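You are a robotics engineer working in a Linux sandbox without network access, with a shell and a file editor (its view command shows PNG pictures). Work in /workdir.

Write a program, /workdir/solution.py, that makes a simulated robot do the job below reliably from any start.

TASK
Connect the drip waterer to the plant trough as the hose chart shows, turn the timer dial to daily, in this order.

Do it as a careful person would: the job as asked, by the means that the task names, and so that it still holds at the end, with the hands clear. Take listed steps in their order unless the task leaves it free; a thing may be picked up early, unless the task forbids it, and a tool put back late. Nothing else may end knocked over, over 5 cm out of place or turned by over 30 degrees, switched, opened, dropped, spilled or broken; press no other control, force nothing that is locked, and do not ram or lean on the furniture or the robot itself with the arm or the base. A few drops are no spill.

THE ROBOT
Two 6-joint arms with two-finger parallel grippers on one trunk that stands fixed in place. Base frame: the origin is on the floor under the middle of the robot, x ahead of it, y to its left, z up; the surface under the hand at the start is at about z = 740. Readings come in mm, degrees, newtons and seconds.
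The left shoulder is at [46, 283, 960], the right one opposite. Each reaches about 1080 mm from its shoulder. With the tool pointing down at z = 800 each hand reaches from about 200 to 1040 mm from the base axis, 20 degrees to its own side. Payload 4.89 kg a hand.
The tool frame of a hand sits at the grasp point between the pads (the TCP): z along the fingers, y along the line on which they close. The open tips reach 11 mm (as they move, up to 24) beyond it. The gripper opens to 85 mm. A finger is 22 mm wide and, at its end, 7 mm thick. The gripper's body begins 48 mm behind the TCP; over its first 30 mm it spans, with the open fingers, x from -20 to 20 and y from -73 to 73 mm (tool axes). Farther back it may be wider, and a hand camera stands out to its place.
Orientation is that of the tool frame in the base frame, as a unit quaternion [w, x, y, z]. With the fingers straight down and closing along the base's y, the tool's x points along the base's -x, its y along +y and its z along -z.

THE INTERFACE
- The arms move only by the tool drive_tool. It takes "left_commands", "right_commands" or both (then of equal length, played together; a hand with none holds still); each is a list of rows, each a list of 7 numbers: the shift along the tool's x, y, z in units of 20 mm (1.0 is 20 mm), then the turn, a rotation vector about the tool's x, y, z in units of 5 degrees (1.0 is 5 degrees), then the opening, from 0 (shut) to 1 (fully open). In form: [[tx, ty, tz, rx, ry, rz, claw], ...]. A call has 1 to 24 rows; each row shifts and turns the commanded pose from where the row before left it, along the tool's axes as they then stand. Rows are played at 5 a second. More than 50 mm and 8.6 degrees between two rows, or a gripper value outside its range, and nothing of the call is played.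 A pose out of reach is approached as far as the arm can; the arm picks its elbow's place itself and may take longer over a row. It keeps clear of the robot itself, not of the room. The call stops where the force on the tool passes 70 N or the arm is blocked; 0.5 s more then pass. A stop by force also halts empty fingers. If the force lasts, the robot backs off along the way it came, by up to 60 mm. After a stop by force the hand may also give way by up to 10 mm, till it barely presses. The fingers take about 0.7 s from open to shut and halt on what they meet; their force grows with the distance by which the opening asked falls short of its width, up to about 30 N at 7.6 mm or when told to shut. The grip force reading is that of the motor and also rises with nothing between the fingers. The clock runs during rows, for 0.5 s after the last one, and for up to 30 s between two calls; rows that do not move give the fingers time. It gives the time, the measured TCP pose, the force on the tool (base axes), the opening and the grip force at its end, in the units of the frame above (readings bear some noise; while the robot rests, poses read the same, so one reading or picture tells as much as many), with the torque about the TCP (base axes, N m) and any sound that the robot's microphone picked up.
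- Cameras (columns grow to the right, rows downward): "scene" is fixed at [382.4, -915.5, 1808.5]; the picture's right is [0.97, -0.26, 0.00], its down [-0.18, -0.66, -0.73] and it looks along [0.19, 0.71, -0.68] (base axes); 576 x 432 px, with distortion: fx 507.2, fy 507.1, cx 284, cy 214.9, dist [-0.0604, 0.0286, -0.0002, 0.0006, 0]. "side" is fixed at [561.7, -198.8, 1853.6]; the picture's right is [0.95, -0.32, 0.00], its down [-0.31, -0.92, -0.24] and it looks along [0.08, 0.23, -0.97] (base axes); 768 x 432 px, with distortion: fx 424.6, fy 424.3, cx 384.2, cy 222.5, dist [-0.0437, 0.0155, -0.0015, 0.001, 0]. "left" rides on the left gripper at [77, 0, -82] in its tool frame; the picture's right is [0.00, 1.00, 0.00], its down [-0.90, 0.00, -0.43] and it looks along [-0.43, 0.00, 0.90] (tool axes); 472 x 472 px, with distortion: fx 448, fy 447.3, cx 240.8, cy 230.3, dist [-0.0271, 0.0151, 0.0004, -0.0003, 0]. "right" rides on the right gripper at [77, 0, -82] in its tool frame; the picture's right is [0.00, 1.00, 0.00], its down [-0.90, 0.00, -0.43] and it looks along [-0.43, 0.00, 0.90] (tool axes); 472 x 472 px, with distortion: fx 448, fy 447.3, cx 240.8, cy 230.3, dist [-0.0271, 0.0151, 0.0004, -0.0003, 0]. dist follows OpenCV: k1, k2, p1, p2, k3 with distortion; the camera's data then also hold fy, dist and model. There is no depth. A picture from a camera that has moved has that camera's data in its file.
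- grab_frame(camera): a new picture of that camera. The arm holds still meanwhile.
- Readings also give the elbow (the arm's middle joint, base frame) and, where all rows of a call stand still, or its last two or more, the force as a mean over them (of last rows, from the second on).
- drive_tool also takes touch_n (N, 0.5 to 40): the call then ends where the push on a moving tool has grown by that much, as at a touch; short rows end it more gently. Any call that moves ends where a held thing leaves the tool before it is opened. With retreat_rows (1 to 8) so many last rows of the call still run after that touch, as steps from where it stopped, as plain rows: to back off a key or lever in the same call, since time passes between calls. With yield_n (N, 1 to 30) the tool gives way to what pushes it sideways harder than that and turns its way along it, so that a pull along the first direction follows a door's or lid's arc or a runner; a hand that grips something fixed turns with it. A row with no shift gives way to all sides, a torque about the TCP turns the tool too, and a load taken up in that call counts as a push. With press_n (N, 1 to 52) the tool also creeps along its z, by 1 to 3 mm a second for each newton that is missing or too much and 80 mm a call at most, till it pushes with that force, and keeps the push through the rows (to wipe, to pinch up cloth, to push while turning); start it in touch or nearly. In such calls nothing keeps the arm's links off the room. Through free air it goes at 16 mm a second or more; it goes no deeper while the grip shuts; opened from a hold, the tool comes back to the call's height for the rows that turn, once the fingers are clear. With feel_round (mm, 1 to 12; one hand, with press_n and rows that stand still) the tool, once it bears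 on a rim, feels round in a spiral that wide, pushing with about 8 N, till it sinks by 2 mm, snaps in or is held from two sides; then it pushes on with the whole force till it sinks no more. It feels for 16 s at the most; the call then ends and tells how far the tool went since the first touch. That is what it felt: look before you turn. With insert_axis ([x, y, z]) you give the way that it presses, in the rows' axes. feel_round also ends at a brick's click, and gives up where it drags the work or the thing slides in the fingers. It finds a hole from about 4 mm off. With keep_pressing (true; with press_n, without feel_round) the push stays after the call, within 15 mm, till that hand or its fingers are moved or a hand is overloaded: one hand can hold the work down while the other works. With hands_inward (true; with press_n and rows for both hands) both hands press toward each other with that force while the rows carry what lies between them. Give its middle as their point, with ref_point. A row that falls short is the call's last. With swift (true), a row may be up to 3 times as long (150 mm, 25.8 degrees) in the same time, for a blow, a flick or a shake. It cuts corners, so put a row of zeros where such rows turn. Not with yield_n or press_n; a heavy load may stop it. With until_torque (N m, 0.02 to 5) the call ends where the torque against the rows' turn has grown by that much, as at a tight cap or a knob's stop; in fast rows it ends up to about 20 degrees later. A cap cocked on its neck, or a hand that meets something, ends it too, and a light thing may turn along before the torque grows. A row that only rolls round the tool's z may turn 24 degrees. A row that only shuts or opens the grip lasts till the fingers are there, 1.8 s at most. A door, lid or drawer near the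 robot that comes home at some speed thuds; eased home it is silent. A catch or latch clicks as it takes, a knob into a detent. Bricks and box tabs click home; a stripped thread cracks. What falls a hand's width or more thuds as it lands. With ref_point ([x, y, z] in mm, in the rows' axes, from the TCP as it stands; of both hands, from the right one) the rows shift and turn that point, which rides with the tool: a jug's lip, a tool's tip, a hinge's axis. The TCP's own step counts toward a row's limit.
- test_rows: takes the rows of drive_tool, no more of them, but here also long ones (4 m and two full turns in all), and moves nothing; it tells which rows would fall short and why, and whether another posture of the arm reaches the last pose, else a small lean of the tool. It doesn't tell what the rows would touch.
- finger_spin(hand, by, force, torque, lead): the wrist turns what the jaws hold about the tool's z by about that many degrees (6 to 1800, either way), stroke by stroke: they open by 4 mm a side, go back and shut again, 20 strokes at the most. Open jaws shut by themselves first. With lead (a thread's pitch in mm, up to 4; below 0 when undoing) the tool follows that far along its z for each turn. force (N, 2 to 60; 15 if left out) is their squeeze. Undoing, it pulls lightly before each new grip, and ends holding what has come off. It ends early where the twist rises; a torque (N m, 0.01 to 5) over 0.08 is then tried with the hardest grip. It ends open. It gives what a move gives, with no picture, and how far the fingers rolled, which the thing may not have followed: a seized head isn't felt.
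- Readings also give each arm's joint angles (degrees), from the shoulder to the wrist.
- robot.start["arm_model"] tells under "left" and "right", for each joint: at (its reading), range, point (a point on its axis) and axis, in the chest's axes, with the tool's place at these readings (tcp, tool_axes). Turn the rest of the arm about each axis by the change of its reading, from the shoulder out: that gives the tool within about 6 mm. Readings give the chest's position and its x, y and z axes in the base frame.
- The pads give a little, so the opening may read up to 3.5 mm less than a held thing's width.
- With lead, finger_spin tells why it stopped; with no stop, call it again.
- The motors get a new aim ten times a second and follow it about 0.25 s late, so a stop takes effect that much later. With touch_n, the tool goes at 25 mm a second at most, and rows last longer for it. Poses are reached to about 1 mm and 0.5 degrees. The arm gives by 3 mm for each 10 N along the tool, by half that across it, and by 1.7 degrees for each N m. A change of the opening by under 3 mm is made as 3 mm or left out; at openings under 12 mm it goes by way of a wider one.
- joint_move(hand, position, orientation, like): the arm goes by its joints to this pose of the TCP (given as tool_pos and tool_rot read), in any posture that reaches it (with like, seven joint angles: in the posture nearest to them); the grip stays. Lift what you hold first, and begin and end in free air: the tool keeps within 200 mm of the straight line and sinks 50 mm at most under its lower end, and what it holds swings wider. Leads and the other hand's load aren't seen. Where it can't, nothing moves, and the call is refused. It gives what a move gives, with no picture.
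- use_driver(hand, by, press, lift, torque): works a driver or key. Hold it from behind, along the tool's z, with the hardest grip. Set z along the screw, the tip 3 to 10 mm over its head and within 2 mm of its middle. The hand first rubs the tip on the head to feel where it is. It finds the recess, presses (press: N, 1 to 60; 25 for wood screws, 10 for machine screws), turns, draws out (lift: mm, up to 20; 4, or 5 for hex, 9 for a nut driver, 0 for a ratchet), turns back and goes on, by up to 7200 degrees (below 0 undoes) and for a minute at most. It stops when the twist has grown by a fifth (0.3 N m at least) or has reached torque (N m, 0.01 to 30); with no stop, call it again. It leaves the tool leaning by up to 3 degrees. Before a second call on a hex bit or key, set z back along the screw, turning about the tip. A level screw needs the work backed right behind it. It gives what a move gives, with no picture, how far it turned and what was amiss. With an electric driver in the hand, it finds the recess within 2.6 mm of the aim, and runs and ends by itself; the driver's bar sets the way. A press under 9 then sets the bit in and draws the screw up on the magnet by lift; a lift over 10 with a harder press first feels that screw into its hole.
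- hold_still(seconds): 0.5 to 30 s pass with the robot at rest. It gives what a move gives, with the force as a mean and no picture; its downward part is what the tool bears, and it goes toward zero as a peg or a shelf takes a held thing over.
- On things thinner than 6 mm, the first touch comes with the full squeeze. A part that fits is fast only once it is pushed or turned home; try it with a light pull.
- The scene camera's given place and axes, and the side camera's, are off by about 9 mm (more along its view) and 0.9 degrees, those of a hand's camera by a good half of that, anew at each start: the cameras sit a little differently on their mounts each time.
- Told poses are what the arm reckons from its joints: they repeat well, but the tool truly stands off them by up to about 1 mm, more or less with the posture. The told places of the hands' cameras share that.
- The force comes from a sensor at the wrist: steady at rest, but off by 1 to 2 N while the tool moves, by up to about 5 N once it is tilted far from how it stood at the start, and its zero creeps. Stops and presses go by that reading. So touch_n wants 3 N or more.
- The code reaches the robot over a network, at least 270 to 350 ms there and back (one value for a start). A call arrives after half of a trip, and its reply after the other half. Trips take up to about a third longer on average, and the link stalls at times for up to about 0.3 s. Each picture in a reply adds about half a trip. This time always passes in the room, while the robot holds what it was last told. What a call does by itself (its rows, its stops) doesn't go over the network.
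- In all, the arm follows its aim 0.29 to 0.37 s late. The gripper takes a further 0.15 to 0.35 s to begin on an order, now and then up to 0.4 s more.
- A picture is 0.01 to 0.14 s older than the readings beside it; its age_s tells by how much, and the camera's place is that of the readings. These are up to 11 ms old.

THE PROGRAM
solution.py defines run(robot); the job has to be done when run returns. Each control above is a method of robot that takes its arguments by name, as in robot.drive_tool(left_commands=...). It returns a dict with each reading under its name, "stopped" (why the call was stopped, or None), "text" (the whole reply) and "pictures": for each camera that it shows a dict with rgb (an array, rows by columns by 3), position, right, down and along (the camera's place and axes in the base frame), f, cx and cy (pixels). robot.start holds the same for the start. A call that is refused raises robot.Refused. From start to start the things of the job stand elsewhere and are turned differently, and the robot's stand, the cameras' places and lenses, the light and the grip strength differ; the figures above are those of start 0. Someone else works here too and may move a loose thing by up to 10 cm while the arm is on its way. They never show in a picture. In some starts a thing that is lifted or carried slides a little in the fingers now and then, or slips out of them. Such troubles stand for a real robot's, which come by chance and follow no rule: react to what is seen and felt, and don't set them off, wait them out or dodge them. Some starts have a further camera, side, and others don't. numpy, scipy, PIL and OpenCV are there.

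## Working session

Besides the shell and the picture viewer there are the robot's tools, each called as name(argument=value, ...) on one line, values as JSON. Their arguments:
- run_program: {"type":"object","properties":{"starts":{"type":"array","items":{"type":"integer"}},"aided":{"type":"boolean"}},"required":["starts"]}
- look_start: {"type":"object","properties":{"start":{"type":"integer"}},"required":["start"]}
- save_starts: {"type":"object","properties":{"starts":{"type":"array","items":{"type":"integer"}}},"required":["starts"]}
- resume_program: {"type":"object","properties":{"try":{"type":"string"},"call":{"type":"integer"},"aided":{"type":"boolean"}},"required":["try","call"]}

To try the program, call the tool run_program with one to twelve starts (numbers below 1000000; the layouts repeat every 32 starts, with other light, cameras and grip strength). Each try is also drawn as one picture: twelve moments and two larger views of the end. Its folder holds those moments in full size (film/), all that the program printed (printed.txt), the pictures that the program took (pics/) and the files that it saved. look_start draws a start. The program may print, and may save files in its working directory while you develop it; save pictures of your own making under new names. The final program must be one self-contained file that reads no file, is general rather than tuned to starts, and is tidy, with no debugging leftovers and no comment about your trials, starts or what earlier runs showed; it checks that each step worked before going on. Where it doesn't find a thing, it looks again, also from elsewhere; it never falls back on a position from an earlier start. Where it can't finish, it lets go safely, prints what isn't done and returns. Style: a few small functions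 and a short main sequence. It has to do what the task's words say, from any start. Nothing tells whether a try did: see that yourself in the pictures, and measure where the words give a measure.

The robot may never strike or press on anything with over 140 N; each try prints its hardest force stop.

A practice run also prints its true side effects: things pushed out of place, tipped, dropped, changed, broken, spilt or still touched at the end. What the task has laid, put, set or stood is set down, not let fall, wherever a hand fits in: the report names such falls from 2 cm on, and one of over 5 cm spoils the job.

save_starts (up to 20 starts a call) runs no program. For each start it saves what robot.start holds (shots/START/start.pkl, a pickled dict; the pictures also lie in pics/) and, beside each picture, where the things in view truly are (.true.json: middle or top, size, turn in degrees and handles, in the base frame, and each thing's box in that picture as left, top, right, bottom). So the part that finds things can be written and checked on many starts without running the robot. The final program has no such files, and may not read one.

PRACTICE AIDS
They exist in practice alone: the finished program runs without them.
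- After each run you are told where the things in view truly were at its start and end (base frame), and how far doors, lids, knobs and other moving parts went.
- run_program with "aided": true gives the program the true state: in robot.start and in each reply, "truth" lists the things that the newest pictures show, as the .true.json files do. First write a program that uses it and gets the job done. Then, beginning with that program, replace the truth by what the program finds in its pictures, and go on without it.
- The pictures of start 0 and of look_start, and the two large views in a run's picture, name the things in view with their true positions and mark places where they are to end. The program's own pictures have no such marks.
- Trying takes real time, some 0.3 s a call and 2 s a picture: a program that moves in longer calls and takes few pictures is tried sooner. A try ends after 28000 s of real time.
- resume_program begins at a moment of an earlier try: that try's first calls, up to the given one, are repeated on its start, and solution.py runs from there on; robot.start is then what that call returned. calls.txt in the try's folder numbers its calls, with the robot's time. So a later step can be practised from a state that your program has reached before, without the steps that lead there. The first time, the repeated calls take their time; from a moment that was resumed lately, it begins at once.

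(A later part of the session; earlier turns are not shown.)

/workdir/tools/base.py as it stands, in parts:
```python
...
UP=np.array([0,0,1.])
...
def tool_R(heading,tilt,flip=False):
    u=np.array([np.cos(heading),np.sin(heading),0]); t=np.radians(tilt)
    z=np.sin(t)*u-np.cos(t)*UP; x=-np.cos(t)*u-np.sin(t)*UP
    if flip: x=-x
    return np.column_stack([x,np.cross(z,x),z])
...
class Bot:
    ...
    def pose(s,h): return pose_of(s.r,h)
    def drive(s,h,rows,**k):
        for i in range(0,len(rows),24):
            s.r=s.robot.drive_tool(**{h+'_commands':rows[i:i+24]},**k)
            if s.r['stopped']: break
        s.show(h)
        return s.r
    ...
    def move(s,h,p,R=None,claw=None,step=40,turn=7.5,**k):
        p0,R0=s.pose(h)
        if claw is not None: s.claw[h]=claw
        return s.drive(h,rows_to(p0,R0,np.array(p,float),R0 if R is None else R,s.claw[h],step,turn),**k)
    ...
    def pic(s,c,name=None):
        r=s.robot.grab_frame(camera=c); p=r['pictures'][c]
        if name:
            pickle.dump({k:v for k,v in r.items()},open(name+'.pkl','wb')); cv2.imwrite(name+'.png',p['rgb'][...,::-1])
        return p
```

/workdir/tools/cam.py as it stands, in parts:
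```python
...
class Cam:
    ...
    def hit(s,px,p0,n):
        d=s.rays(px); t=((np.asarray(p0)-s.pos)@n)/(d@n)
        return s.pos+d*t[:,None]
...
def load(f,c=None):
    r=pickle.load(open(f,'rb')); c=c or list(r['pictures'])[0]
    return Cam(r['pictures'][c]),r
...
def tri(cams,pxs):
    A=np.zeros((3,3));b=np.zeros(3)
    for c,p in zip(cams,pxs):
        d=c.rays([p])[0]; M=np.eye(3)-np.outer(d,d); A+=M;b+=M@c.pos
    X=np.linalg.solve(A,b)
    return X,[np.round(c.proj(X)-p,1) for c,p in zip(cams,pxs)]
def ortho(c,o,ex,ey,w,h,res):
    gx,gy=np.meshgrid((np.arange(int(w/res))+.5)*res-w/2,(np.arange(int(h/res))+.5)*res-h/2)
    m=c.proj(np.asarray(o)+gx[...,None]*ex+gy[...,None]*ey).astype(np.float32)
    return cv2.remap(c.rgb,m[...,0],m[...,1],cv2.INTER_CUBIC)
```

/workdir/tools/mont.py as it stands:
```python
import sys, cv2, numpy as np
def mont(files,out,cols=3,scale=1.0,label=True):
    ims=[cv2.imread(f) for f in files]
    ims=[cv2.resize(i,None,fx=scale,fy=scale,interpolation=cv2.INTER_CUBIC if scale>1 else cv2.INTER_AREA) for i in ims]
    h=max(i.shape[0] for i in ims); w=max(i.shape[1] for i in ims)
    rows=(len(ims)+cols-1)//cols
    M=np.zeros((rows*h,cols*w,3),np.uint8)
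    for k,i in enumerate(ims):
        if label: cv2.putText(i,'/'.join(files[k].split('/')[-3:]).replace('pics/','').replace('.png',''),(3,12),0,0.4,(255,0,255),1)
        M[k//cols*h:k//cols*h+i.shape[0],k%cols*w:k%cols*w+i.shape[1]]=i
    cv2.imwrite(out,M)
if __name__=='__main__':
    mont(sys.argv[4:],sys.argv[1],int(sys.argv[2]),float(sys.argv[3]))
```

run_program(starts=[16])

```text
start 16: the program ran to its end; ended at 65 s after 48 calls; force stops 0; side effects: none; picture: runs/004_start16/film.png
truly, at the start (base frame, mm): yellow hose middle [472.0, 35.0, 744.0]; yellow connector middle [437.0, 321.0, 747.0], turned 1.0 degrees; yellow connector middle [507.0, -251.0, 747.0], turned 0.0 degrees; red hose middle [389.0, 26.0, 744.0]; red connector middle [392.0, 315.0, 747.0], turned -5.0 degrees; red connector middle [385.0, -262.0, 747.0], turned -8.0 degrees; blue hose middle [568.0, -33.0, 744.0]; blue connector middle [548.0, 254.0, 747.0], turned -2.0 degrees; blue connector middle [590.0, -321.0, 747.0], turned -5.0 degrees; timer dial middle [715.0, 163.0, 879.0], turned to 0.0 degrees (shut 0.0, open 180.0); drip waterer middle [735.0, 145.0, 805.0], turned -71.0 degrees
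truly, at the end (base frame, mm): yellow hose middle [472.0, 35.0, 744.0]; yellow connector middle [437.0, 321.0, 747.0], turned 0.0 degrees; yellow connector middle [507.0, -252.0, 747.0], turned -1.0 degrees; red hose middle [389.0, 26.0, 744.0]; red connector middle [392.0, 315.0, 747.0], turned -5.0 degrees; red connector middle [385.0, -262.0, 747.0], turned -8.0 degrees; blue hose middle [563.0, -103.0, 750.0]; blue connector middle [672.0, 123.0, 778.0], turned -87.0 degrees; blue connector middle [608.0, -375.0, 747.0], turned 16.0 degrees; timer dial middle [715.0, 163.0, 879.0], turned to 0.0 degrees (shut 0.0, open 180.0); drip waterer middle [735.0, 145.0, 805.0], turned -71.0 degrees; plant trough middle [729.0, -147.0, 815.0], turned -95.0 degrees; hose chart middle [938.0, -55.0, 873.0], turned -92.0 degrees
truly, parts that move: timer dial turns from 0 (shut) to 180 (open) degrees: 0 at the start, 0 to 0 on the way, 0 at the end
 -0.86727628  0.2       ] [-4.29849383 -2.96191674  0.1       ]
t=45.7 left pos=[658.8, 117.9, 798.8] F=[-6.4, -6.8, 2.0] T=[-0.19, -0.01, -0.16] w=14.8 q=[18.5, 36.5, 0.0, 101.1, 149.4, 98.8, 36.5] stop=None []
8 [ 6.92702137 -0.62553329  0.6       ] [-8.26518233 -4.34589013  2.        ]
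t=47.0 left pos=[659.9, 118.5, 798.7] F=[-10.4, -9.6, 3.5] T=[-0.23, -0.01, -0.21] w=14.8 q=[18.3, 36.6, 0.0, 101.0, 149.3, 98.6, 36.3] stop=None []
10 [ 8.16243269 -0.41634711  0.5       ] [-12.95884747  -5.69106952   3.5       ]
t=48.7 left pos=[664.1, 119.7, 798.2] F=[-7.5, -9.1, 4.2] T=[-0.22, 0.03, -0.22] w=14.8 q=[18.2, 36.9, 0.0, 100.9, 150.2, 99.1, 36.1] stop=None ['heard: snap']
11 [12.5242925  -0.64911107  0.        ] [-10.05405952  -6.16245788   4.2       ]
t=49.9 left pos=[664.0, 119.8, 798.2] F=[-6.3, -10.4, 2.6] T=[-0.24, 0.03, -0.24] w=14.8 q=[18.2, 36.8, 0.0, 100.9, 150.3, 99.0, 36.0] stop=None []
12 [12.46229745 -0.5220024   0.        ] [-9.34267583 -7.78231381  2.6       ]
t=51.1 left pos=[664.2, 119.8, 798.3] F=[-2.8, -11.9, 1.9] T=[-0.28, -0.07, -0.35] w=14.8 q=[18.2, 36.9, 0.0, 100.8, 149.9, 99.0, 36.3] stop=None []
13 [12.65140117 -0.58711603  0.1       ] [ -6.52171305 -10.34008022   1.9       ]
t=52.4 left pos=[664.4, 119.8, 798.6] F=[-7.8, -15.2, 2.7] T=[-0.33, -0.12, -0.39] w=14.8 q=[18.1, 36.9, 0.0, 100.2, 148.7, 98.9, 36.4] stop=None []
14 [12.84050488 -0.65222966  0.4       ] [-12.32368084 -11.83245074   2.7       ]
t=53.7 left pos=[664.3, 120.1, 798.6] F=[-13.3, -19.1, 4.6] T=[-0.4, -0.07, -0.4] w=14.8 q=[17.9, 36.8, 0.0, 100.5, 149.1, 98.4, 35.8] stop=None []
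15 [12.84362347 -0.33601727  0.4       ] [-18.79374881 -13.72934834   4.6       ]
t=55.4 left pos=[664.1, 120.0, 798.2] F=[-5.8, -15.9, 3.3] T=[-0.4, -0.03, -0.44] w=14.8 q=[18.2, 36.9, 0.0, 100.9, 150.2, 99.1, 36.1] stop=None []
[12.62196294 -0.3654555   0.        ] [-10.66054139 -13.14545006   3.3       ]
t=56.6 left pos=[664.1, 120.1, 798.2] F=[-3.1, -17.1, 2.9] T=[-0.39, -0.08, -0.44] w=14.8 q=[18.1, 36.8, 0.0, 101.0, 150.3, 98.8, 36.1] stop=None []
t=58.9 left pos=[664.5, 121.0, 798.2] F=[-0.4, 0.8, -0.6] T=[-0.08, -0.09, -0.04] w=31.6 q=[18.0, 36.8, 0.0, 101.0, 150.3, 98.7, 36.0] stop=None []
t=61.0 left pos=[655.2, 122.5, 833.7] F=[0.1, 1.0, -0.7] T=[-0.1, -0.02, -0.05] w=31.6 q=[18.6, 32.7, 0.0, 101.2, 145.7, 100.1, 37.3] stop=None []
t=63.5 left pos=[607.6, 105.5, 1027.4] F=[0.2, 0.5, -0.7] T=[-0.03, 0.01, -0.04] w=85.0 q=[21.8, 15.1, 0.0, 94.0, 120.2, 100.7, 40.4] stop=None []
```

```bash
cd /workdir; D=runs/004_start16; grep -v "^left\|^right\|^chest" $D/printed.txt | cut -c1-220 | head -40;  python3 tools/mont.py view/a.png 4 .85 $D/g[0-2].png $D/p{0,2,3,4,5,6,7}.png $D/q{4,15}.png $D/r[0-3].png
```

```text
t=2.1 left pos=[479.6, 200.2, 949.6] F=[0.0, 0.1, 0.1] T=[0.01, 0.0, 0.0] w=29.6 q=[11.2, 1.9, 0.0, 117.6, 119.2, 90.0, 11.1] stop=None []
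t=6.1 right pos=[479.9, -120.4, 1030.4] F=[-0.6, 0.9, -2.1] T=[0.17, -0.06, -0.07] w=85.0 q=[-7.4, -1.6, 0.0, 126.7, 110.0, 26.3, -106.7] stop=None []
t=10.3 left pos=[480.3, 200.0, 949.5] F=[-0.3, 0.3, -0.1] T=[-0.05, -0.05, 0.0] w=30.0 q=[11.2, 1.8, 0.0, 117.7, 119.7, 90.0, 101.4] stop=None []
t=12.7 left pos=[480.3, 200.0, 949.5] F=[-0.2, 0.4, -0.2] T=[-0.06, -0.03, 0.01] w=14.8 q=[11.2, 1.8, 0.0, 117.7, 119.7, 90.0, 101.3] stop=None []
t=17.3 right pos=[450.4, -449.4, 1150.9] F=[0.4, 0.3, -0.6] T=[-0.06, 0.05, -0.01] w=85.0 q=[-24.3, -17.0, 0.0, 103.2, 86.4, 90.0, -24.5] stop=None []
t=19.1 left pos=[547.4, 245.8, 827.9] F=[0.4, 0.7, -0.2] T=[-0.07, 0.06, 0.0] w=32.0 q=[11.6, 21.8, 0.0, 115.5, 134.7, 104.8, 100.0] stop=None []
t=21.1 left pos=[548.0, 245.9, 775.7] F=[0.4, 0.2, 0.1] T=[-0.02, 0.06, 0.02] w=31.6 q=[11.7, 28.0, 0.0, 117.1, 142.5, 104.9, 100.1] stop=None []
t=24.1 left pos=[548.0, 245.8, 765.4] F=[0.2, -0.2, 0.7] T=[0.02, 0.07, -0.01] w=32.0 q=[11.7, 29.2, 0.0, 117.3, 144.0, 104.9, 100.0] stop=stopped in row 8 (left hand): the force on the tool changed by as much as was ask
touch [548.  245.8 765.4] [547.7134173  245.79334524 767.38221983]
t=25.3 left pos=[547.9, 245.8, 767.6] F=[0.2, 0.3, -0.5] T=[-0.02, 0.05, -0.01] w=32.0 q=[11.7, 29.0, 0.0, 117.3, 143.7, 104.9, 100.1] stop=None []
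t=27.8 left pos=[547.9, 245.7, 767.7] F=[0.3, 0.3, -0.1] T=[-0.02, 0.05, 0.0] w=14.8 q=[11.7, 29.0, 0.0, 117.3, 143.7, 104.9, 100.1] stop=None []
clock: 27.8
t=29.6 left pos=[547.2, 246.1, 808.0] F=[0.5, 0.1, -1.3] T=[0.04, 0.09, 0.0] w=14.8 q=[11.7, 24.0, 0.0, 116.4, 137.9, 104.9, 100.0] stop=None []
t=34.0 left pos=[595.5, 96.4, 808.4] F=[0.2, 0.9, -0.3] T=[-0.08, 0.01, -0.04] w=14.8 q=[22.6, 31.4, 0.0, 108.9, 152.1, 99.7, 40.5] stop=None []
t=36.2 left pos=[637.9, 111.1, 798.4] F=[-0.1, 0.6, -0.4] T=[-0.06, -0.04, -0.02] w=14.8 q=[19.8, 35.1, 0.0, 103.8, 150.5, 99.1, 37.8] stop=None []
t=38.0 left pos=[648.9, 115.6, 797.9] F=[0.0, 0.5, -0.4] T=[-0.06, -0.02, -0.02] w=14.8 q=[19.0, 35.8, 0.0, 102.5, 150.1, 99.0, 37.0] stop=None []
t=40.0 left pos=[652.4, 116.4, 797.9] F=[-0.6, 0.2, -0.3] T=[-0.05, -0.1, -0.02] w=14.8 q=[18.8, 36.1, 0.0, 102.0, 149.9, 99.0, 36.8] stop=None []
0 [ 0.38735025  0.03982504 -0.3       ] [-0.50219751  0.38444461 -0.3       ]
t=41.5 left pos=[653.1, 116.2, 798.4] F=[-1.6, -1.6, -0.5] T=[-0.16, 0.0, -0.1] w=14.8 q=[18.9, 36.1, 0.0, 102.2, 150.6, 99.2, 36.6] stop=None []
2 [ 0.98409962 -0.37717639  0.2       ] [-2.03373877 -0.99192067 -0.5       ]
t=42.7 left pos=[655.3, 116.6, 798.7] F=[-3.7, -3.0, 0.1] T=[-0.17, -0.03, -0.1] w=14.8 q=[18.7, 36.3, 0.0, 101.5, 149.4, 99.0, 36.8] stop=None []
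4 [ 3.19446775 -0.7152189   0.5       ] [-4.47512319 -1.63195356  0.1       ]
t=44.5 left pos=[657.8, 117.3, 798.4] F=[-3.1, -4.2, 0.1] T=[-0.15, -0.03, -0.12] w=14.8 q=[18.6, 36.4, 0.0, 101.6, 150.3, 99.2, 36.5] stop=None []
6 [ 5.7861619  -0.86727628  0.2       ] [-4.29849383 -2.96191674  0.1       ]
t=45.7 left pos=[658.8, 117.9, 798.8] F=[-6.4, -6.8, 2.0] T=[-0.19, -0.01, -0.16] w=14.8 q=[18.5, 36.5, 0.0, 101.1, 149.4, 98.8, 36.5] stop=None []
8 [ 6.92702137 -0.62553329  0.6       ] [-8.26518233 -4.34589013  2.        ]
t=47.0 left pos=[659.9, 118.5, 798.7] F=[-10.4, -9.6, 3.5] T=[-0.23, -0.01, -0.21] w=14.8 q=[18.3, 36.6, 0.0, 101.0, 149.3, 98.6, 36.3] stop=None []
10 [ 8.16243269 -0.41634711  0.5       ] [-12.95884747  -5.69106952   3.5       ]
t=48.7 left pos=[664.1, 119.7, 798.2] F=[-7.5, -9.1, 4.2] T=[-0.22, 0.03, -0.22] w=14.8 q=[18.2, 36.9, 0.0, 100.9, 150.2, 99.1, 36.1] stop=None ['heard: snap']
11 [12.5242925  -0.64911107  0.        ] [-10.05405952  -6.16245788   4.2       ]
t=49.9 left pos=[664.0, 119.8, 798.2] F=[-6.3, -10.4, 2.6] T=[-0.24, 0.03, -0.24] w=14.8 q=[18.2, 36.8, 0.0, 100.9, 150.3, 99.0, 36.0] stop=None []
12 [12.46229745 -0.5220024   0.        ] [-9.34267583 -7.78231381  2.6       ]
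t=51.1 left pos=[664.2, 119.8, 798.3] F=[-2.8, -11.9, 1.9] T=[-0.28, -0.07, -0.35] w=14.8 q=[18.2, 36.9, 0.0, 100.8, 149.9, 99.0, 36.3] stop=None []
13 [12.65140117 -0.58711603  0.1       ] [ -6.52171305 -10.34008022   1.9       ]
t=52.4 left pos=[664.4, 119.8, 798.6] F=[-7.8, -15.2, 2.7] T=[-0.33, -0.12, -0.39] w=14.8 q=[18.1, 36.9, 0.0, 100.2, 148.7, 98.9, 36.4] stop=None []
14 [12.84050488 -0.65222966  0.4       ] [-12.32368084 -11.83245074   2.7       ]
t=53.7 left pos=[664.3, 120.1, 798.6] F=[-13.3, -19.1, 4.6] T=[-0.4, -0.07, -0.4] w=14.8 q=[17.9, 36.8, 0.0, 100.5, 149.1, 98.4, 35.8] stop=None []
15 [12.84362347 -0.33601727  0.4       ] [-18.79374881 -13.72934834   4.6       ]
t=55.4 left pos=[664.1, 120.0, 798.2] F=[-5.8, -15.9, 3.3] T=[-0.4, -0.03, -0.44] w=14.8 q=[18.2, 36.9, 0.0, 100.9, 150.2, 99.1, 36.1] stop=None []
[12.62196294 -0.3654555   0.        ] [-10.66054139 -13.14545006   3.3       ]
```

View /workdir/view/a.png

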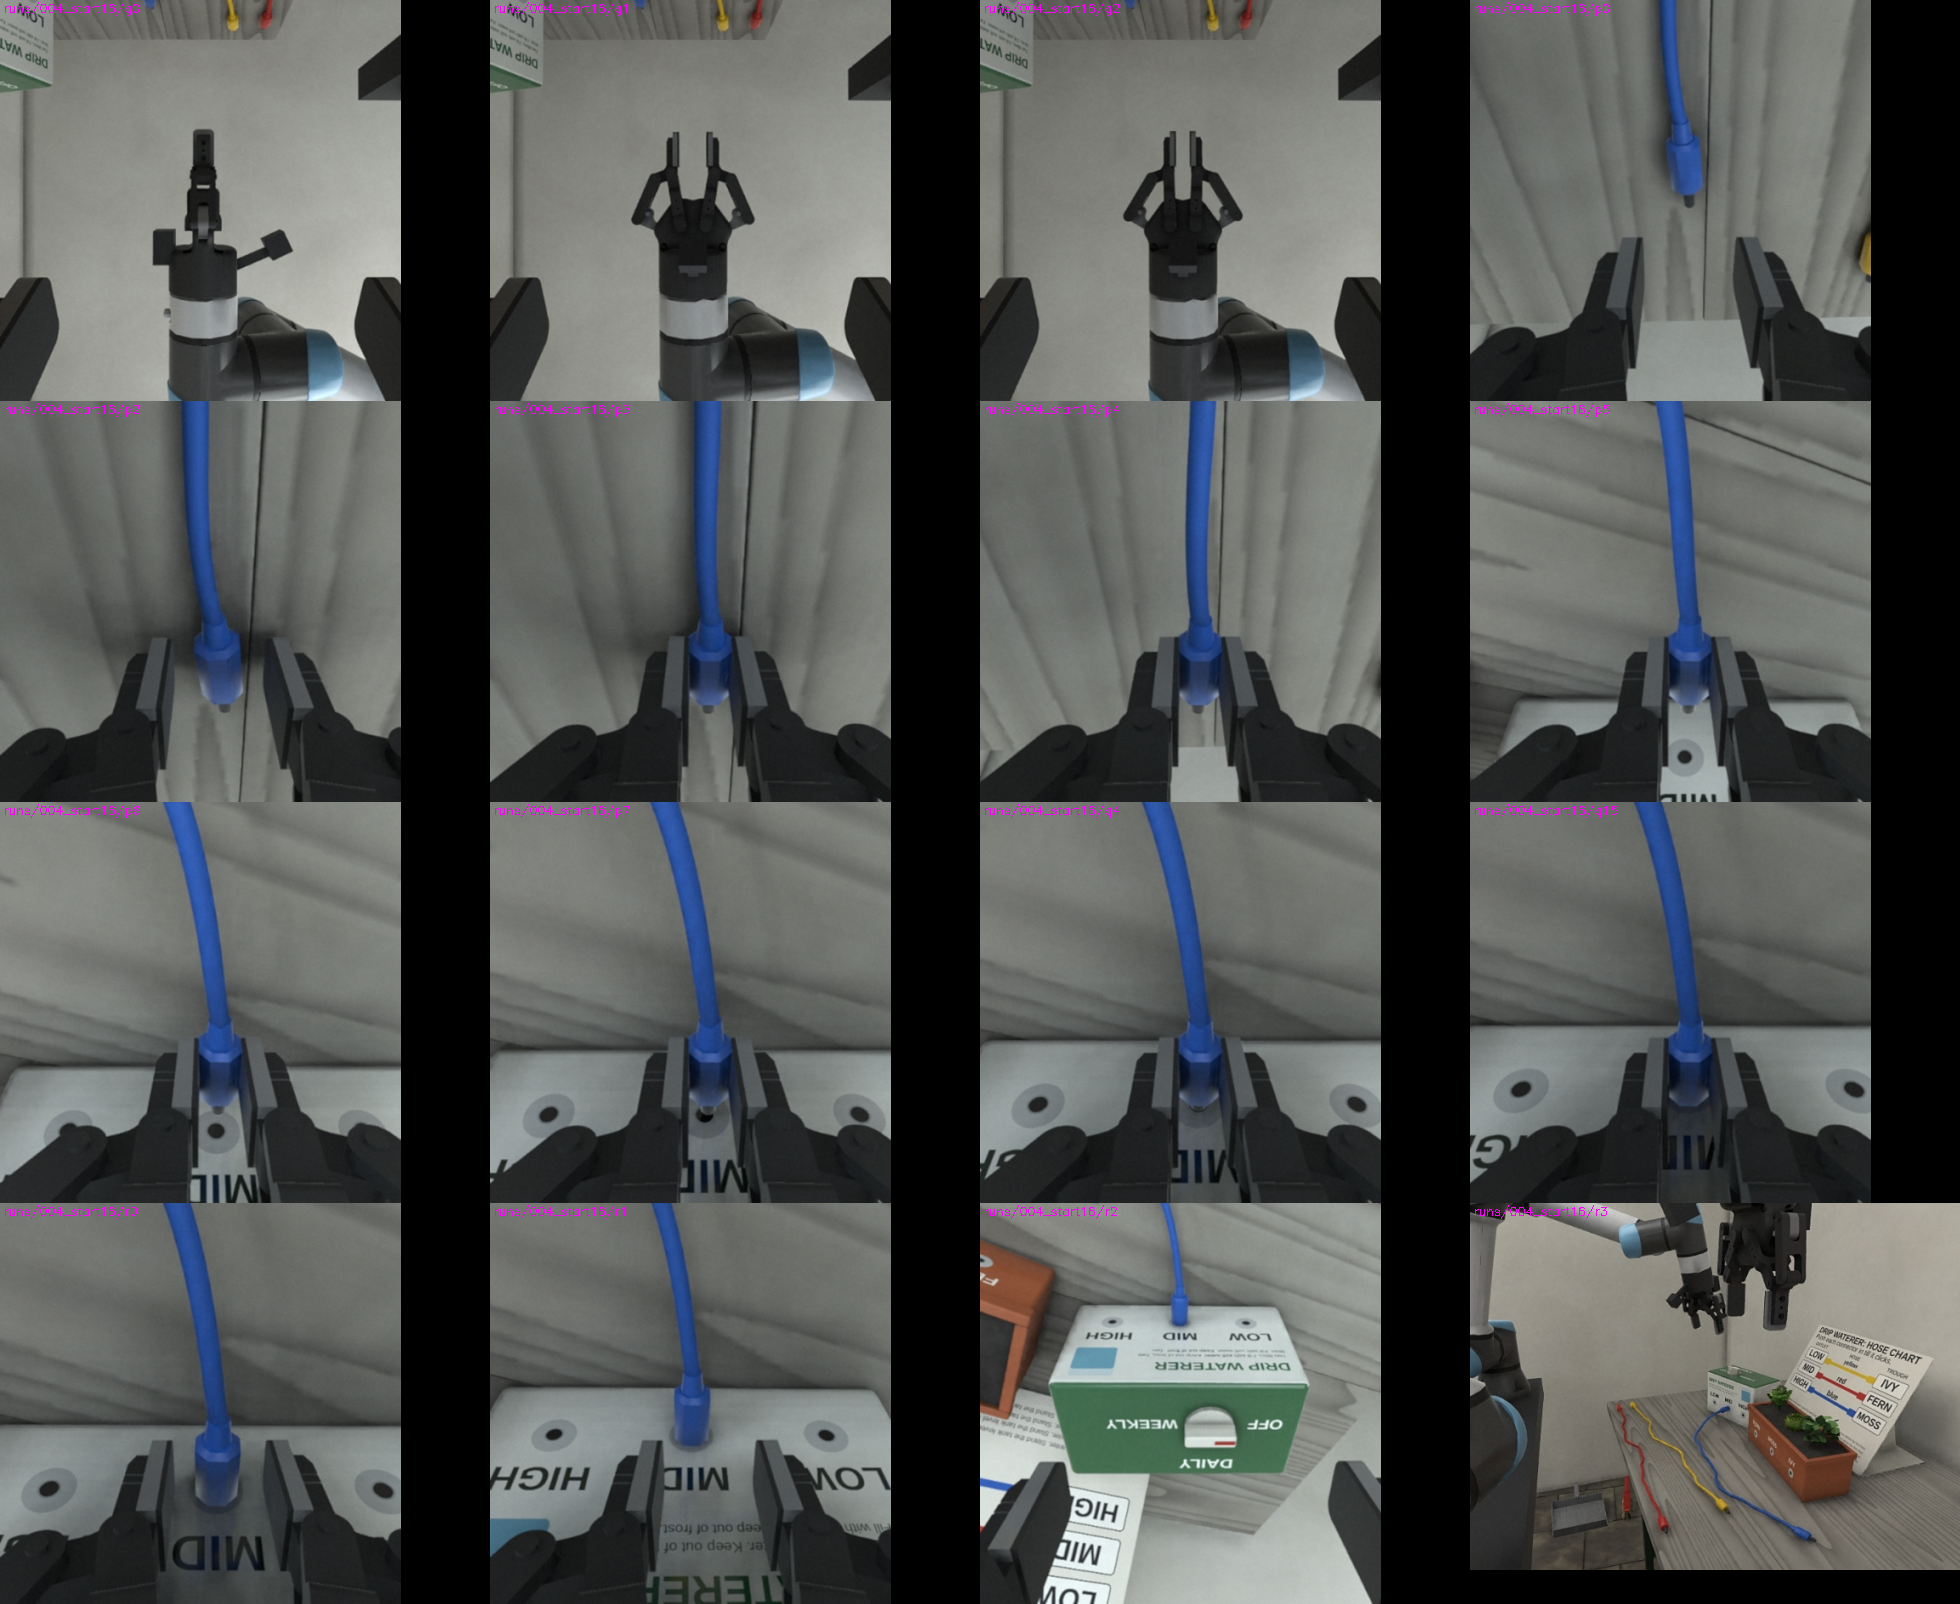

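```bash
cd /workdir; python3 - <<'E'
import sys; sys.path.insert(0,'tools')
from cam import *
D='runs/004_start16/'
ims=[]
for n in('g0','g1','g2'):
    c=load(D+n+'.pkl')[0]
    im=ortho(c,[480,200,950+100],np.array([1.,0,0]),np.array([0,0,-1.]),240,280,.4).copy()
    im=np.clip(im*1.7,0,255).astype(np.uint8)
    for x in range(-120,121,20):
        cv2.line(im,(int((x+120)/.4),0),(int((x+120)/.4),700),(0,160,255),1); cv2.putText(im,str(x),(int((x+120)/.4)+2,690),0,.4,(255,0,0))
    for z in range(-40,241,20):
        cv2.line(im,(0,int((240-z)/.4)),(600,int((240-z)/.4)),(0,160,255),1); cv2.putText(im,str(z),(2,int((240-z)/.4)-2),0,.4,(255,0,0))
    ims.append(im)
cv2.imwrite('view/a.png',np.hstack(ims)[...,::-1])
E
grep -n "^left\|^right\|^chest" runs/004_start16/printed.txt | head -12; grep stopped runs/004_start16/printed.txt | cut -c150-900
```

```text
13:left_tool_pos: [547.9, 245.7, 767.7]
14:left_tool_rot: [0.095, -0.689, 0.713, 0.091]
15:left_wrist_force: [0.3, 0.3, -0.1]
16:left_mean force: [0.34, 0.16, -0.26]
17:left_ft_torque: [-0.02, 0.05, 0.0]
18:left_grip_width: 14.8
19:left_grip_force: 26.6
20:left_joint angles: [11.7, 29.0, 0.0, 117.3, 143.7, 104.9, 100.1]
21:left_elbow: [260.1, 371.0, 1332.1]
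22:right_tool_pos: [450.4, -449.2, 1150.8]
23:right_tool_rot: [0.002, -0.002, 1.0, -0.002]
24:right_wrist_force: [0.0, 0.5, -0.2]
 row 8 (left hand): the force on the tool changed by as much as was asked; the commanded pose now lies on the row's line, as far along as the tool got ["stopped in row 8 (left hand): the force on the tool changed by as much as was asked; the commanded pose now lies on the row's line, as far along as the tool got"]
```

View /workdir/view/a.png

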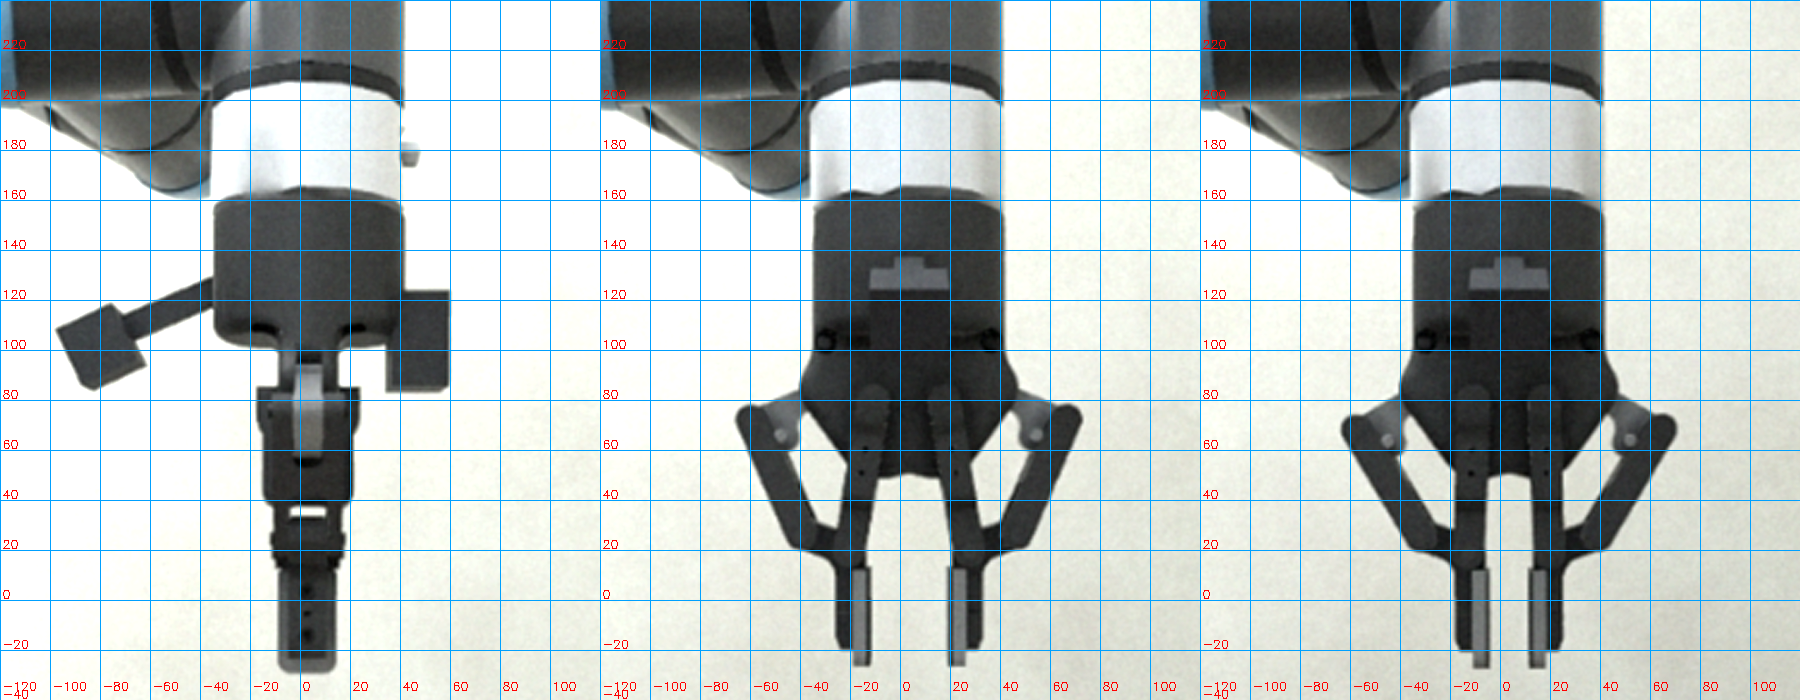

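```bash
cd /workdir; cat > tools/colstat.py <<'E'
import sys,glob,json; sys.path.insert(0,'tools')
from cam import *
def wb(rgb):
    f=rgb.astype(np.float32)+1; mx=f.max(2); mn=f.min(2)
    g=((mx-mn)<.25*mx)&(mx>70)&(mx<250)
    m=np.median((f/f.sum(2,keepdims=True))[g],0)*3
    return f/m
S={}
for s in range(32):
    d=pickle.load(open(f'shots/{s}/start.pkl','rb'))
    for cn,p in d['pictures'].items():
        c=Cam(p); f=wb(c.rgb); hsv=cv2.cvtColor((f/255).astype(np.float32),cv2.COLOR_RGB2HSV)
        for t in json.load(open(f'shots/{s}/pics/000_{cn}.true.json'))['things']:
            if 'box' not in t or 'hose' in t['name'] or 'dial' in t['name']: continue
            l,tp,r,b=t['box']; w=hsv[max(tp-6,0):b+6,max(l-6,0):r+6].reshape(-1,3)
            h=(w[:,0]+60)%360-60
            rng={'red connector':(-30,12),'yellow connector':(30,65),'blue connector':(205,250),'drip waterer':(115,170),'plant trough':(5,35)}[t['name']]
            k=(w[:,1]>(.5 if 'conn' in t['name'] else .3))&(h>rng[0])&(h<rng[1])
            if k.sum()>15: S.setdefault((t['name'],cn in('left','right')),[]).append([*np.percentile(h[k],[10,50,90]),*np.percentile(w[k,1],[10,50,90]),np.median(w[k,2])])
np.set_printoptions(precision=2,suppress=True,linewidth=150)
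for k in sorted(S):
    a=np.array(S[k]); print(k,len(a)); print('  min',a.min(0)); print('  med',np.median(a,0)); print('  max',a.max(0))
E
python3 tools/colstat.py; python3 - <<'E'
import pickle
for s in range(0,32,3):
    d=pickle.load(open(f'/workdir/shots/{s}/start.pkl','rb'))
    print(s,[(k,p['rgb'].shape[:2],p['f'],p['model']) for k,p in d['pictures'].items()])
E
```

```text
('blue connector', False) 125
  min [220.94 221.55 222.36   0.51   0.58   0.63   0.4 ]
  med [221.65 222.53 223.69   0.53   0.62   0.68   0.58]
  max [222.72 223.79 226.13   0.57   0.67   0.72   0.75]
('blue connector', True) 66
  min [220.57 221.46 222.69   0.54   0.63   0.66   0.52]
  med [221.4  222.25 223.41   0.57   0.66   0.71   0.66]
  max [222.04 223.04 224.59   0.61   0.69   0.74   0.83]
('drip waterer', False) 45
  min [132.25 134.61 136.8    0.3    0.31   0.32   0.3 ]
  med [135.76 138.03 140.39   0.34   0.37   0.39   0.38]
  max [140.29 142.75 144.88   0.37   0.43   0.47   0.49]
('drip waterer', True) 30
  min [136.24 138.3  139.63   0.32   0.36   0.38   0.35]
  med [137.75 140.34 143.     0.35   0.38   0.41   0.4 ]
  max [140.69 143.35 146.21   0.37   0.4    0.47   0.52]
('plant trough', False) 10
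  min [12.9  15.45 16.99  0.36  0.44  0.49  0.39]
  med [14.09 16.05 17.83  0.37  0.5   0.59  0.46]
  max [14.94 17.07 19.1   0.46  0.61  0.66  0.58]
('plant trough', True) 6
  min [12.93 16.01 17.16  0.4   0.5   0.56  0.46]
  med [14.65 16.26 17.7   0.43  0.52  0.58  0.57]
  max [15.75 17.   18.    0.44  0.56  0.6   0.61]
('red connector', False) 121
  min [-1.85  0.13  1.19  0.51  0.56  0.61  0.4 ]
  med [0.32 1.56 2.99 0.52 0.6  0.66 0.58]
  max [2.16 3.4  5.   0.56 0.64 0.72 0.78]
('red connector', True) 54
  min [-1.25  0.34  1.35  0.52  0.58  0.64  0.51]
  med [-0.37  1.06  2.32  0.55  0.62  0.68  0.62]
  max [0.41 1.66 3.56 0.57 0.65 0.7  0.82]
('yellow connector', False) 125
  min [36.9  44.99 46.11  0.51  0.56  0.65  0.54]
  med [45.1  46.51 47.45  0.52  0.61  0.71  0.71]
  max [47.12 49.3  53.28  0.57  0.67  0.77  0.9 ]
('yellow connector', True) 61
  min [35.99 43.73 45.57  0.53  0.61  0.69  0.61]
  med [46.21 47.75 48.77  0.56  0.69  0.76  0.76]
  max [47.19 49.04 52.28  0.58  0.73  0.84  0.94]
0 [('scene', (432, 576), 507.2, 'radial'), ('right', (472, 472), 448.0, 'radial'), ('left', (472, 472), 448.0, 'radial'), ('side', (432, 768), 424.6, 'radial')]
3 [('scene', (432, 576), 484.7, 'radial'), ('right', (472, 472), 448.0, 'radial'), ('left', (472, 472), 448.0, 'radial'), ('side', (432, 768), 498.2, 'radial')]
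6 [('scene', (432, 576), 327.0, 'radial'), ('right', (472, 472), 448.0, 'radial'), ('left', (472, 472), 448.0, 'radial'), ('side', (432, 768), 472.4, 'radial')]
9 [('scene', (432, 576), 546.5, 'radial'), ('right', (472, 472), 448.0, 'radial'), ('left', (472, 472), 448.0, 'radial'), ('side', (432, 768), 463.2, 'radial')]
12 [('scene', (432, 576), 527.8, 'radial'), ('right', (472, 472), 448.0, 'radial'), ('left', (472, 472), 448.0, 'radial'), ('side', (432, 768), 366.1, 'radial')]
15 [('scene', (432, 576), 372.0, 'radial'), ('right', (472, 472), 448.0, 'radial'), ('left', (472, 472), 448.0, 'radial'), ('side', (432, 768), 425.5, 'radial')]
18 [('scene', (432, 576), 351.2, 'radial'), ('right', (472, 472), 448.0, 'radial'), ('left', (472, 472), 448.0, 'radial'), ('side', (432, 768), 406.1, 'radial')]
21 [('scene', (432, 576), 522.4, 'radial'), ('right', (472, 472), 448.0, 'radial'), ('left', (472, 472), 448.0, 'radial'), ('side', (432, 768), 393.3, 'radial')]
24 [('scene', (432, 576), 546.5, 'radial'), ('right', (472, 472), 448.0, 'radial'), ('left', (472, 472), 448.0, 'radial'), ('side', (432, 768), 561.4, 'radial')]
27 [('scene', (432, 576), 500.2, 'radial'), ('right', (472, 472), 448.0, 'radial'), ('left', (472, 472), 448.0, 'radial'), ('side', (432, 768), 561.4, 'radial')]
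30 [('scene', (432, 576), 351.7, 'radial'), ('right', (472, 472), 448.0, 'radial'), ('left', (472, 472), 448.0, 'radial'), ('side', (432, 768), 434.8, 'radial')]
```

```bash
cd /workdir; python3 - <<'E'
import sys; sys.path.insert(0,'tools')
from cam import *
D='runs/004_start16/'
def wb(rgb):
    f=rgb.astype(np.float32)+1; mx=f.max(2); mn=f.min(2)
    g=((mx-mn)<.25*mx)&(mx>70)&(mx<250)
    m=np.median((f/f.sum(2,keepdims=True))[g],0)*3
    return f/m
rows=[[],[]]
for n,(x,y) in dict(p0=(250,195),p2=(255,310),p3=(255,310),p5=(255,330),p6=(255,330),r0=(255,310)).items():
    c=load(D+n+'.pkl')[0]; f=wb(c.rgb)
    hsv=cv2.cvtColor((f/255).astype(np.float32),cv2.COLOR_RGB2HSV)
    crop=lambda a:cv2.resize(a[y-80:y+80,x-50:x+50],None,fx=3,fy=3,interpolation=cv2.INTER_CUBIC)
    rows[0].append(crop(np.clip(f*1.3,0,255).astype(np.uint8)))
    s=hsv[...,1]*np.cos(np.radians(hsv[...,0]-222))
    rows[1].append(crop(cv2.applyColorMap(np.clip(s*300,0,255).astype(np.uint8),cv2.COLORMAP_TURBO)[...,::-1]))
cv2.imwrite('view/a.png',np.vstack([np.hstack(r) for r in rows])[...,::-1])
D='runs/003_start19/'
L=[load(D+f'left{i}.pkl')[0] for i in range(7)]; Rr=[load(D+f'right{i}.pkl')[0] for i in range(5)]
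print('mark centre',tri([L[0],L[5],L[6]],[(298,378),(273,260),(270,231)]))
print('bar corner',tri([L[5],L[6]],[(189,270),(187,243)]))
print('disc front top',tri([L[0],L[5],L[6]],[(279,337),(243,192),(240,177)]))
n=np.array([1.,-.017,0])
for c,px in((Rr[0],[(239,255),(239,266),(239,277)]),(Rr[1],[(235,391),(235,408),(235,426)])):
    print(c.hit(px,[595,-97,0],n).round(1), c.hit(px[-1:],[0,0,836],np.array([0,0,1.])).round(1))
E
```

```text
mark centre (array([667.04563023, 210.82879536, 888.75267653]), [array([0.1, 0.4]), array([-0.2, -1. ]), array([0. , 0.7])])
bar corner (array([670.47919231, 180.45321572, 889.83581887]), [array([-0.1,  0. ]), array([0.1, 0. ])])
disc front top (array([646.80330204, 200.06391612, 873.10782455]), [array([0.9, 0.2]), array([-1.1, -0.4]), array([-0.2,  0.5])])
[[595.  -96.5 828.7]
 [595.  -96.5 837.4]
 [595.  -96.5 845.8]] [[607.3 -96.8 836. ]]
[[595.  -97.2 824.7]
 [595.  -97.2 832.3]
 [595.  -97.1 840. ]] [[615.5 -97.6 836. ]]
```

View /workdir/view/a.png

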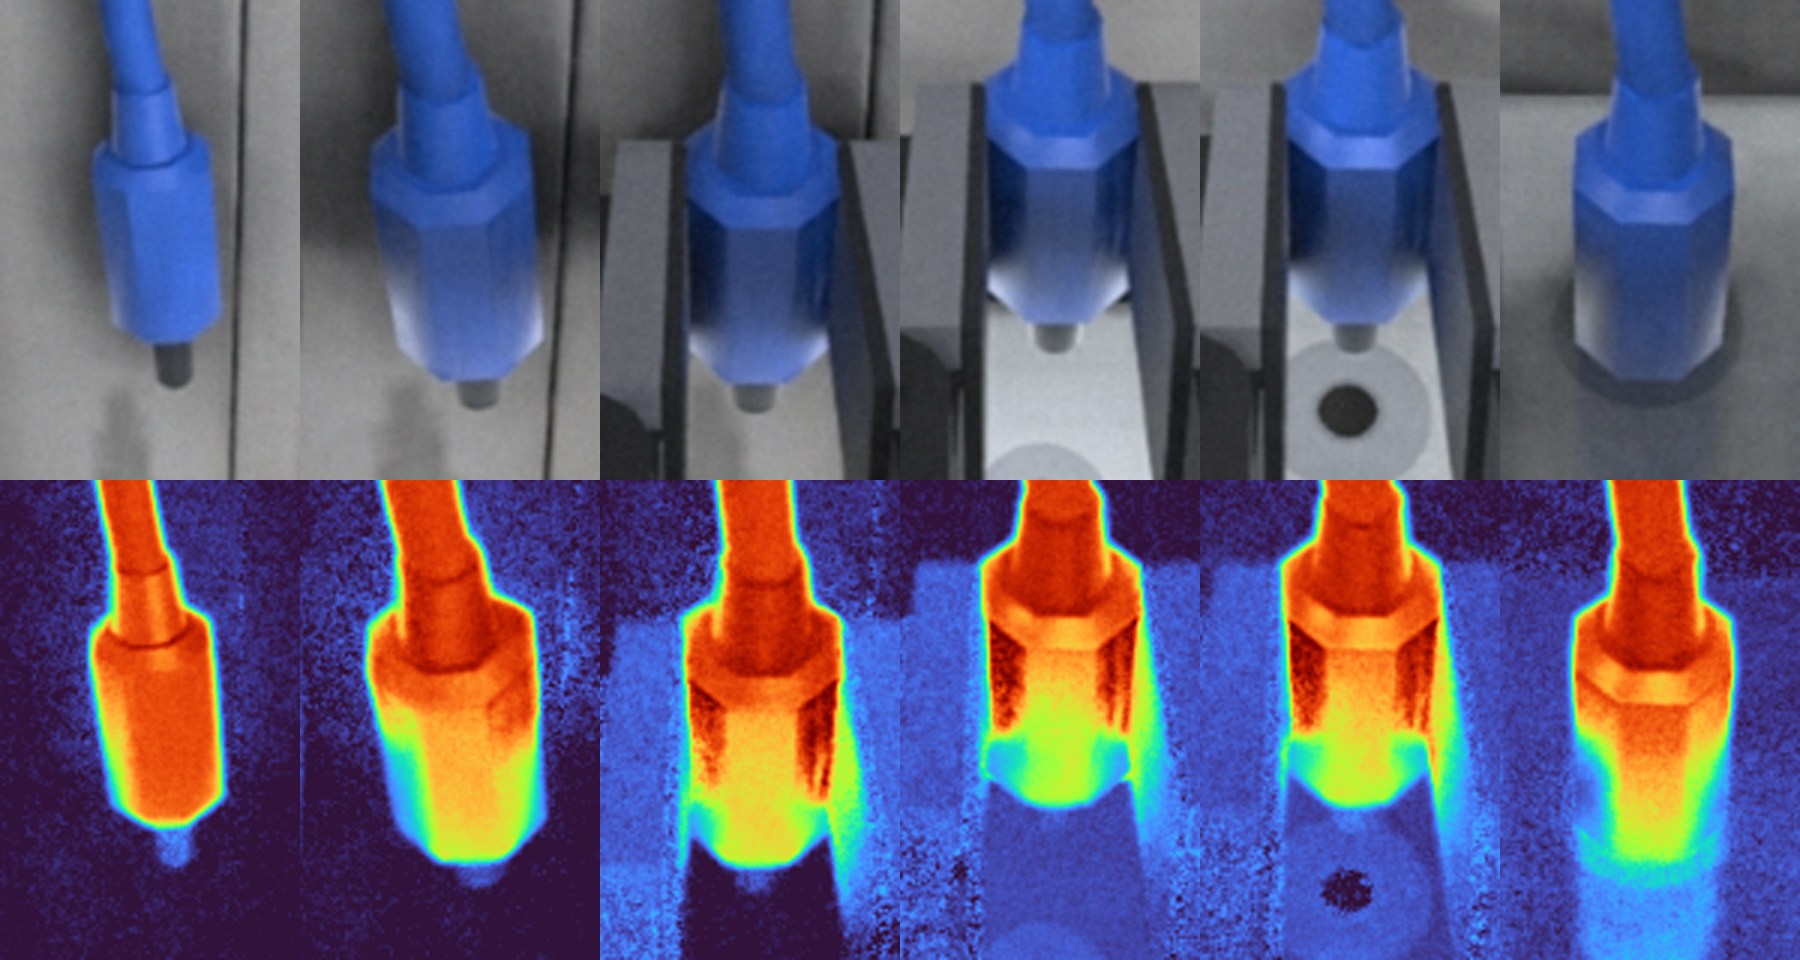

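```bash
cd /workdir; sed -n 18,30p runs/004_start16/calls.txt; cat tools/base.py > solution.py; cat >> solution.py <<'E'
def run(robot):
    b=Bot(robot); h='left'; b.claw[h]=0
    b.show=lambda h:None
    c=np.array([548,254,747.5]); hd=np.radians(88); d=np.array([np.cos(hd),np.sin(hd),0]); R=tool_R(hd,15)
    g=np.array([547.9,245.7,767.7]); nose=R.T@(c+24.5*d-g)
    hw=np.radians(-71+90); u=np.array([np.cos(hw),np.sin(hw),0]); v=np.cross(UP,u); B=np.column_stack([u,v,UP])
    port=np.array([735,145,778.])-55*u-0.8*v; R2=tool_R(hw,15)
    def rep(tag):
        p,Rm=b.pose(h); r=b.r
        print(tag,r['clock'],((p+Rm@nose-port)@B).round(1),(np.array(r[h+'_wrist_force'])@B).round(1),r[h+'_grip_width'],[l for l in r['text'].split('\n') if not l.startswith(('left','right','clock','chest'))])
    for k,(dv,dz) in enumerate([(0,0),(0,2),(-3,-2),(1.5,0)]):
        for _ in range(2): b.move(h,port-u*4+dv*v+dz*UP-R2@nose,R2)
        rep(f'--- {dv} {dz}')
        b.r=robot.drive_tool(left_commands=[[0]*7]*3,press_n=20,feel_round=4,insert_axis=[float(x) for x in R2.T@u]); rep('feel')
        if k==0: print({a:x for a,x in b.r.items() if not a.startswith(('left','right','text','chest'))})
        b.drive(h,[[0]*7]*2); rep('rest')
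        b.pic(h,f'f{k}')
        for i in range(9):
            b.drive(h,[[*(R2.T@(-u*1.0)/20),0,0,0,0]]); rep('pull')
        b.move(h,port-u*15-R2@nose,R2,step=5); b.pic(h,f'e{k}')
E
```

```text
18 29.6 s drive_tool
19 29.9 s grab_frame
20 34.0 s drive_tool
21 34.4 s grab_frame
22 36.2 s drive_tool
23 36.6 s grab_frame
24 38.0 s drive_tool
25 38.6 s grab_frame
26 40.0 s drive_tool
27 41.5 s drive_tool
28 42.7 s drive_tool
29 43.1 s grab_frame
30 44.5 s drive_tool
```

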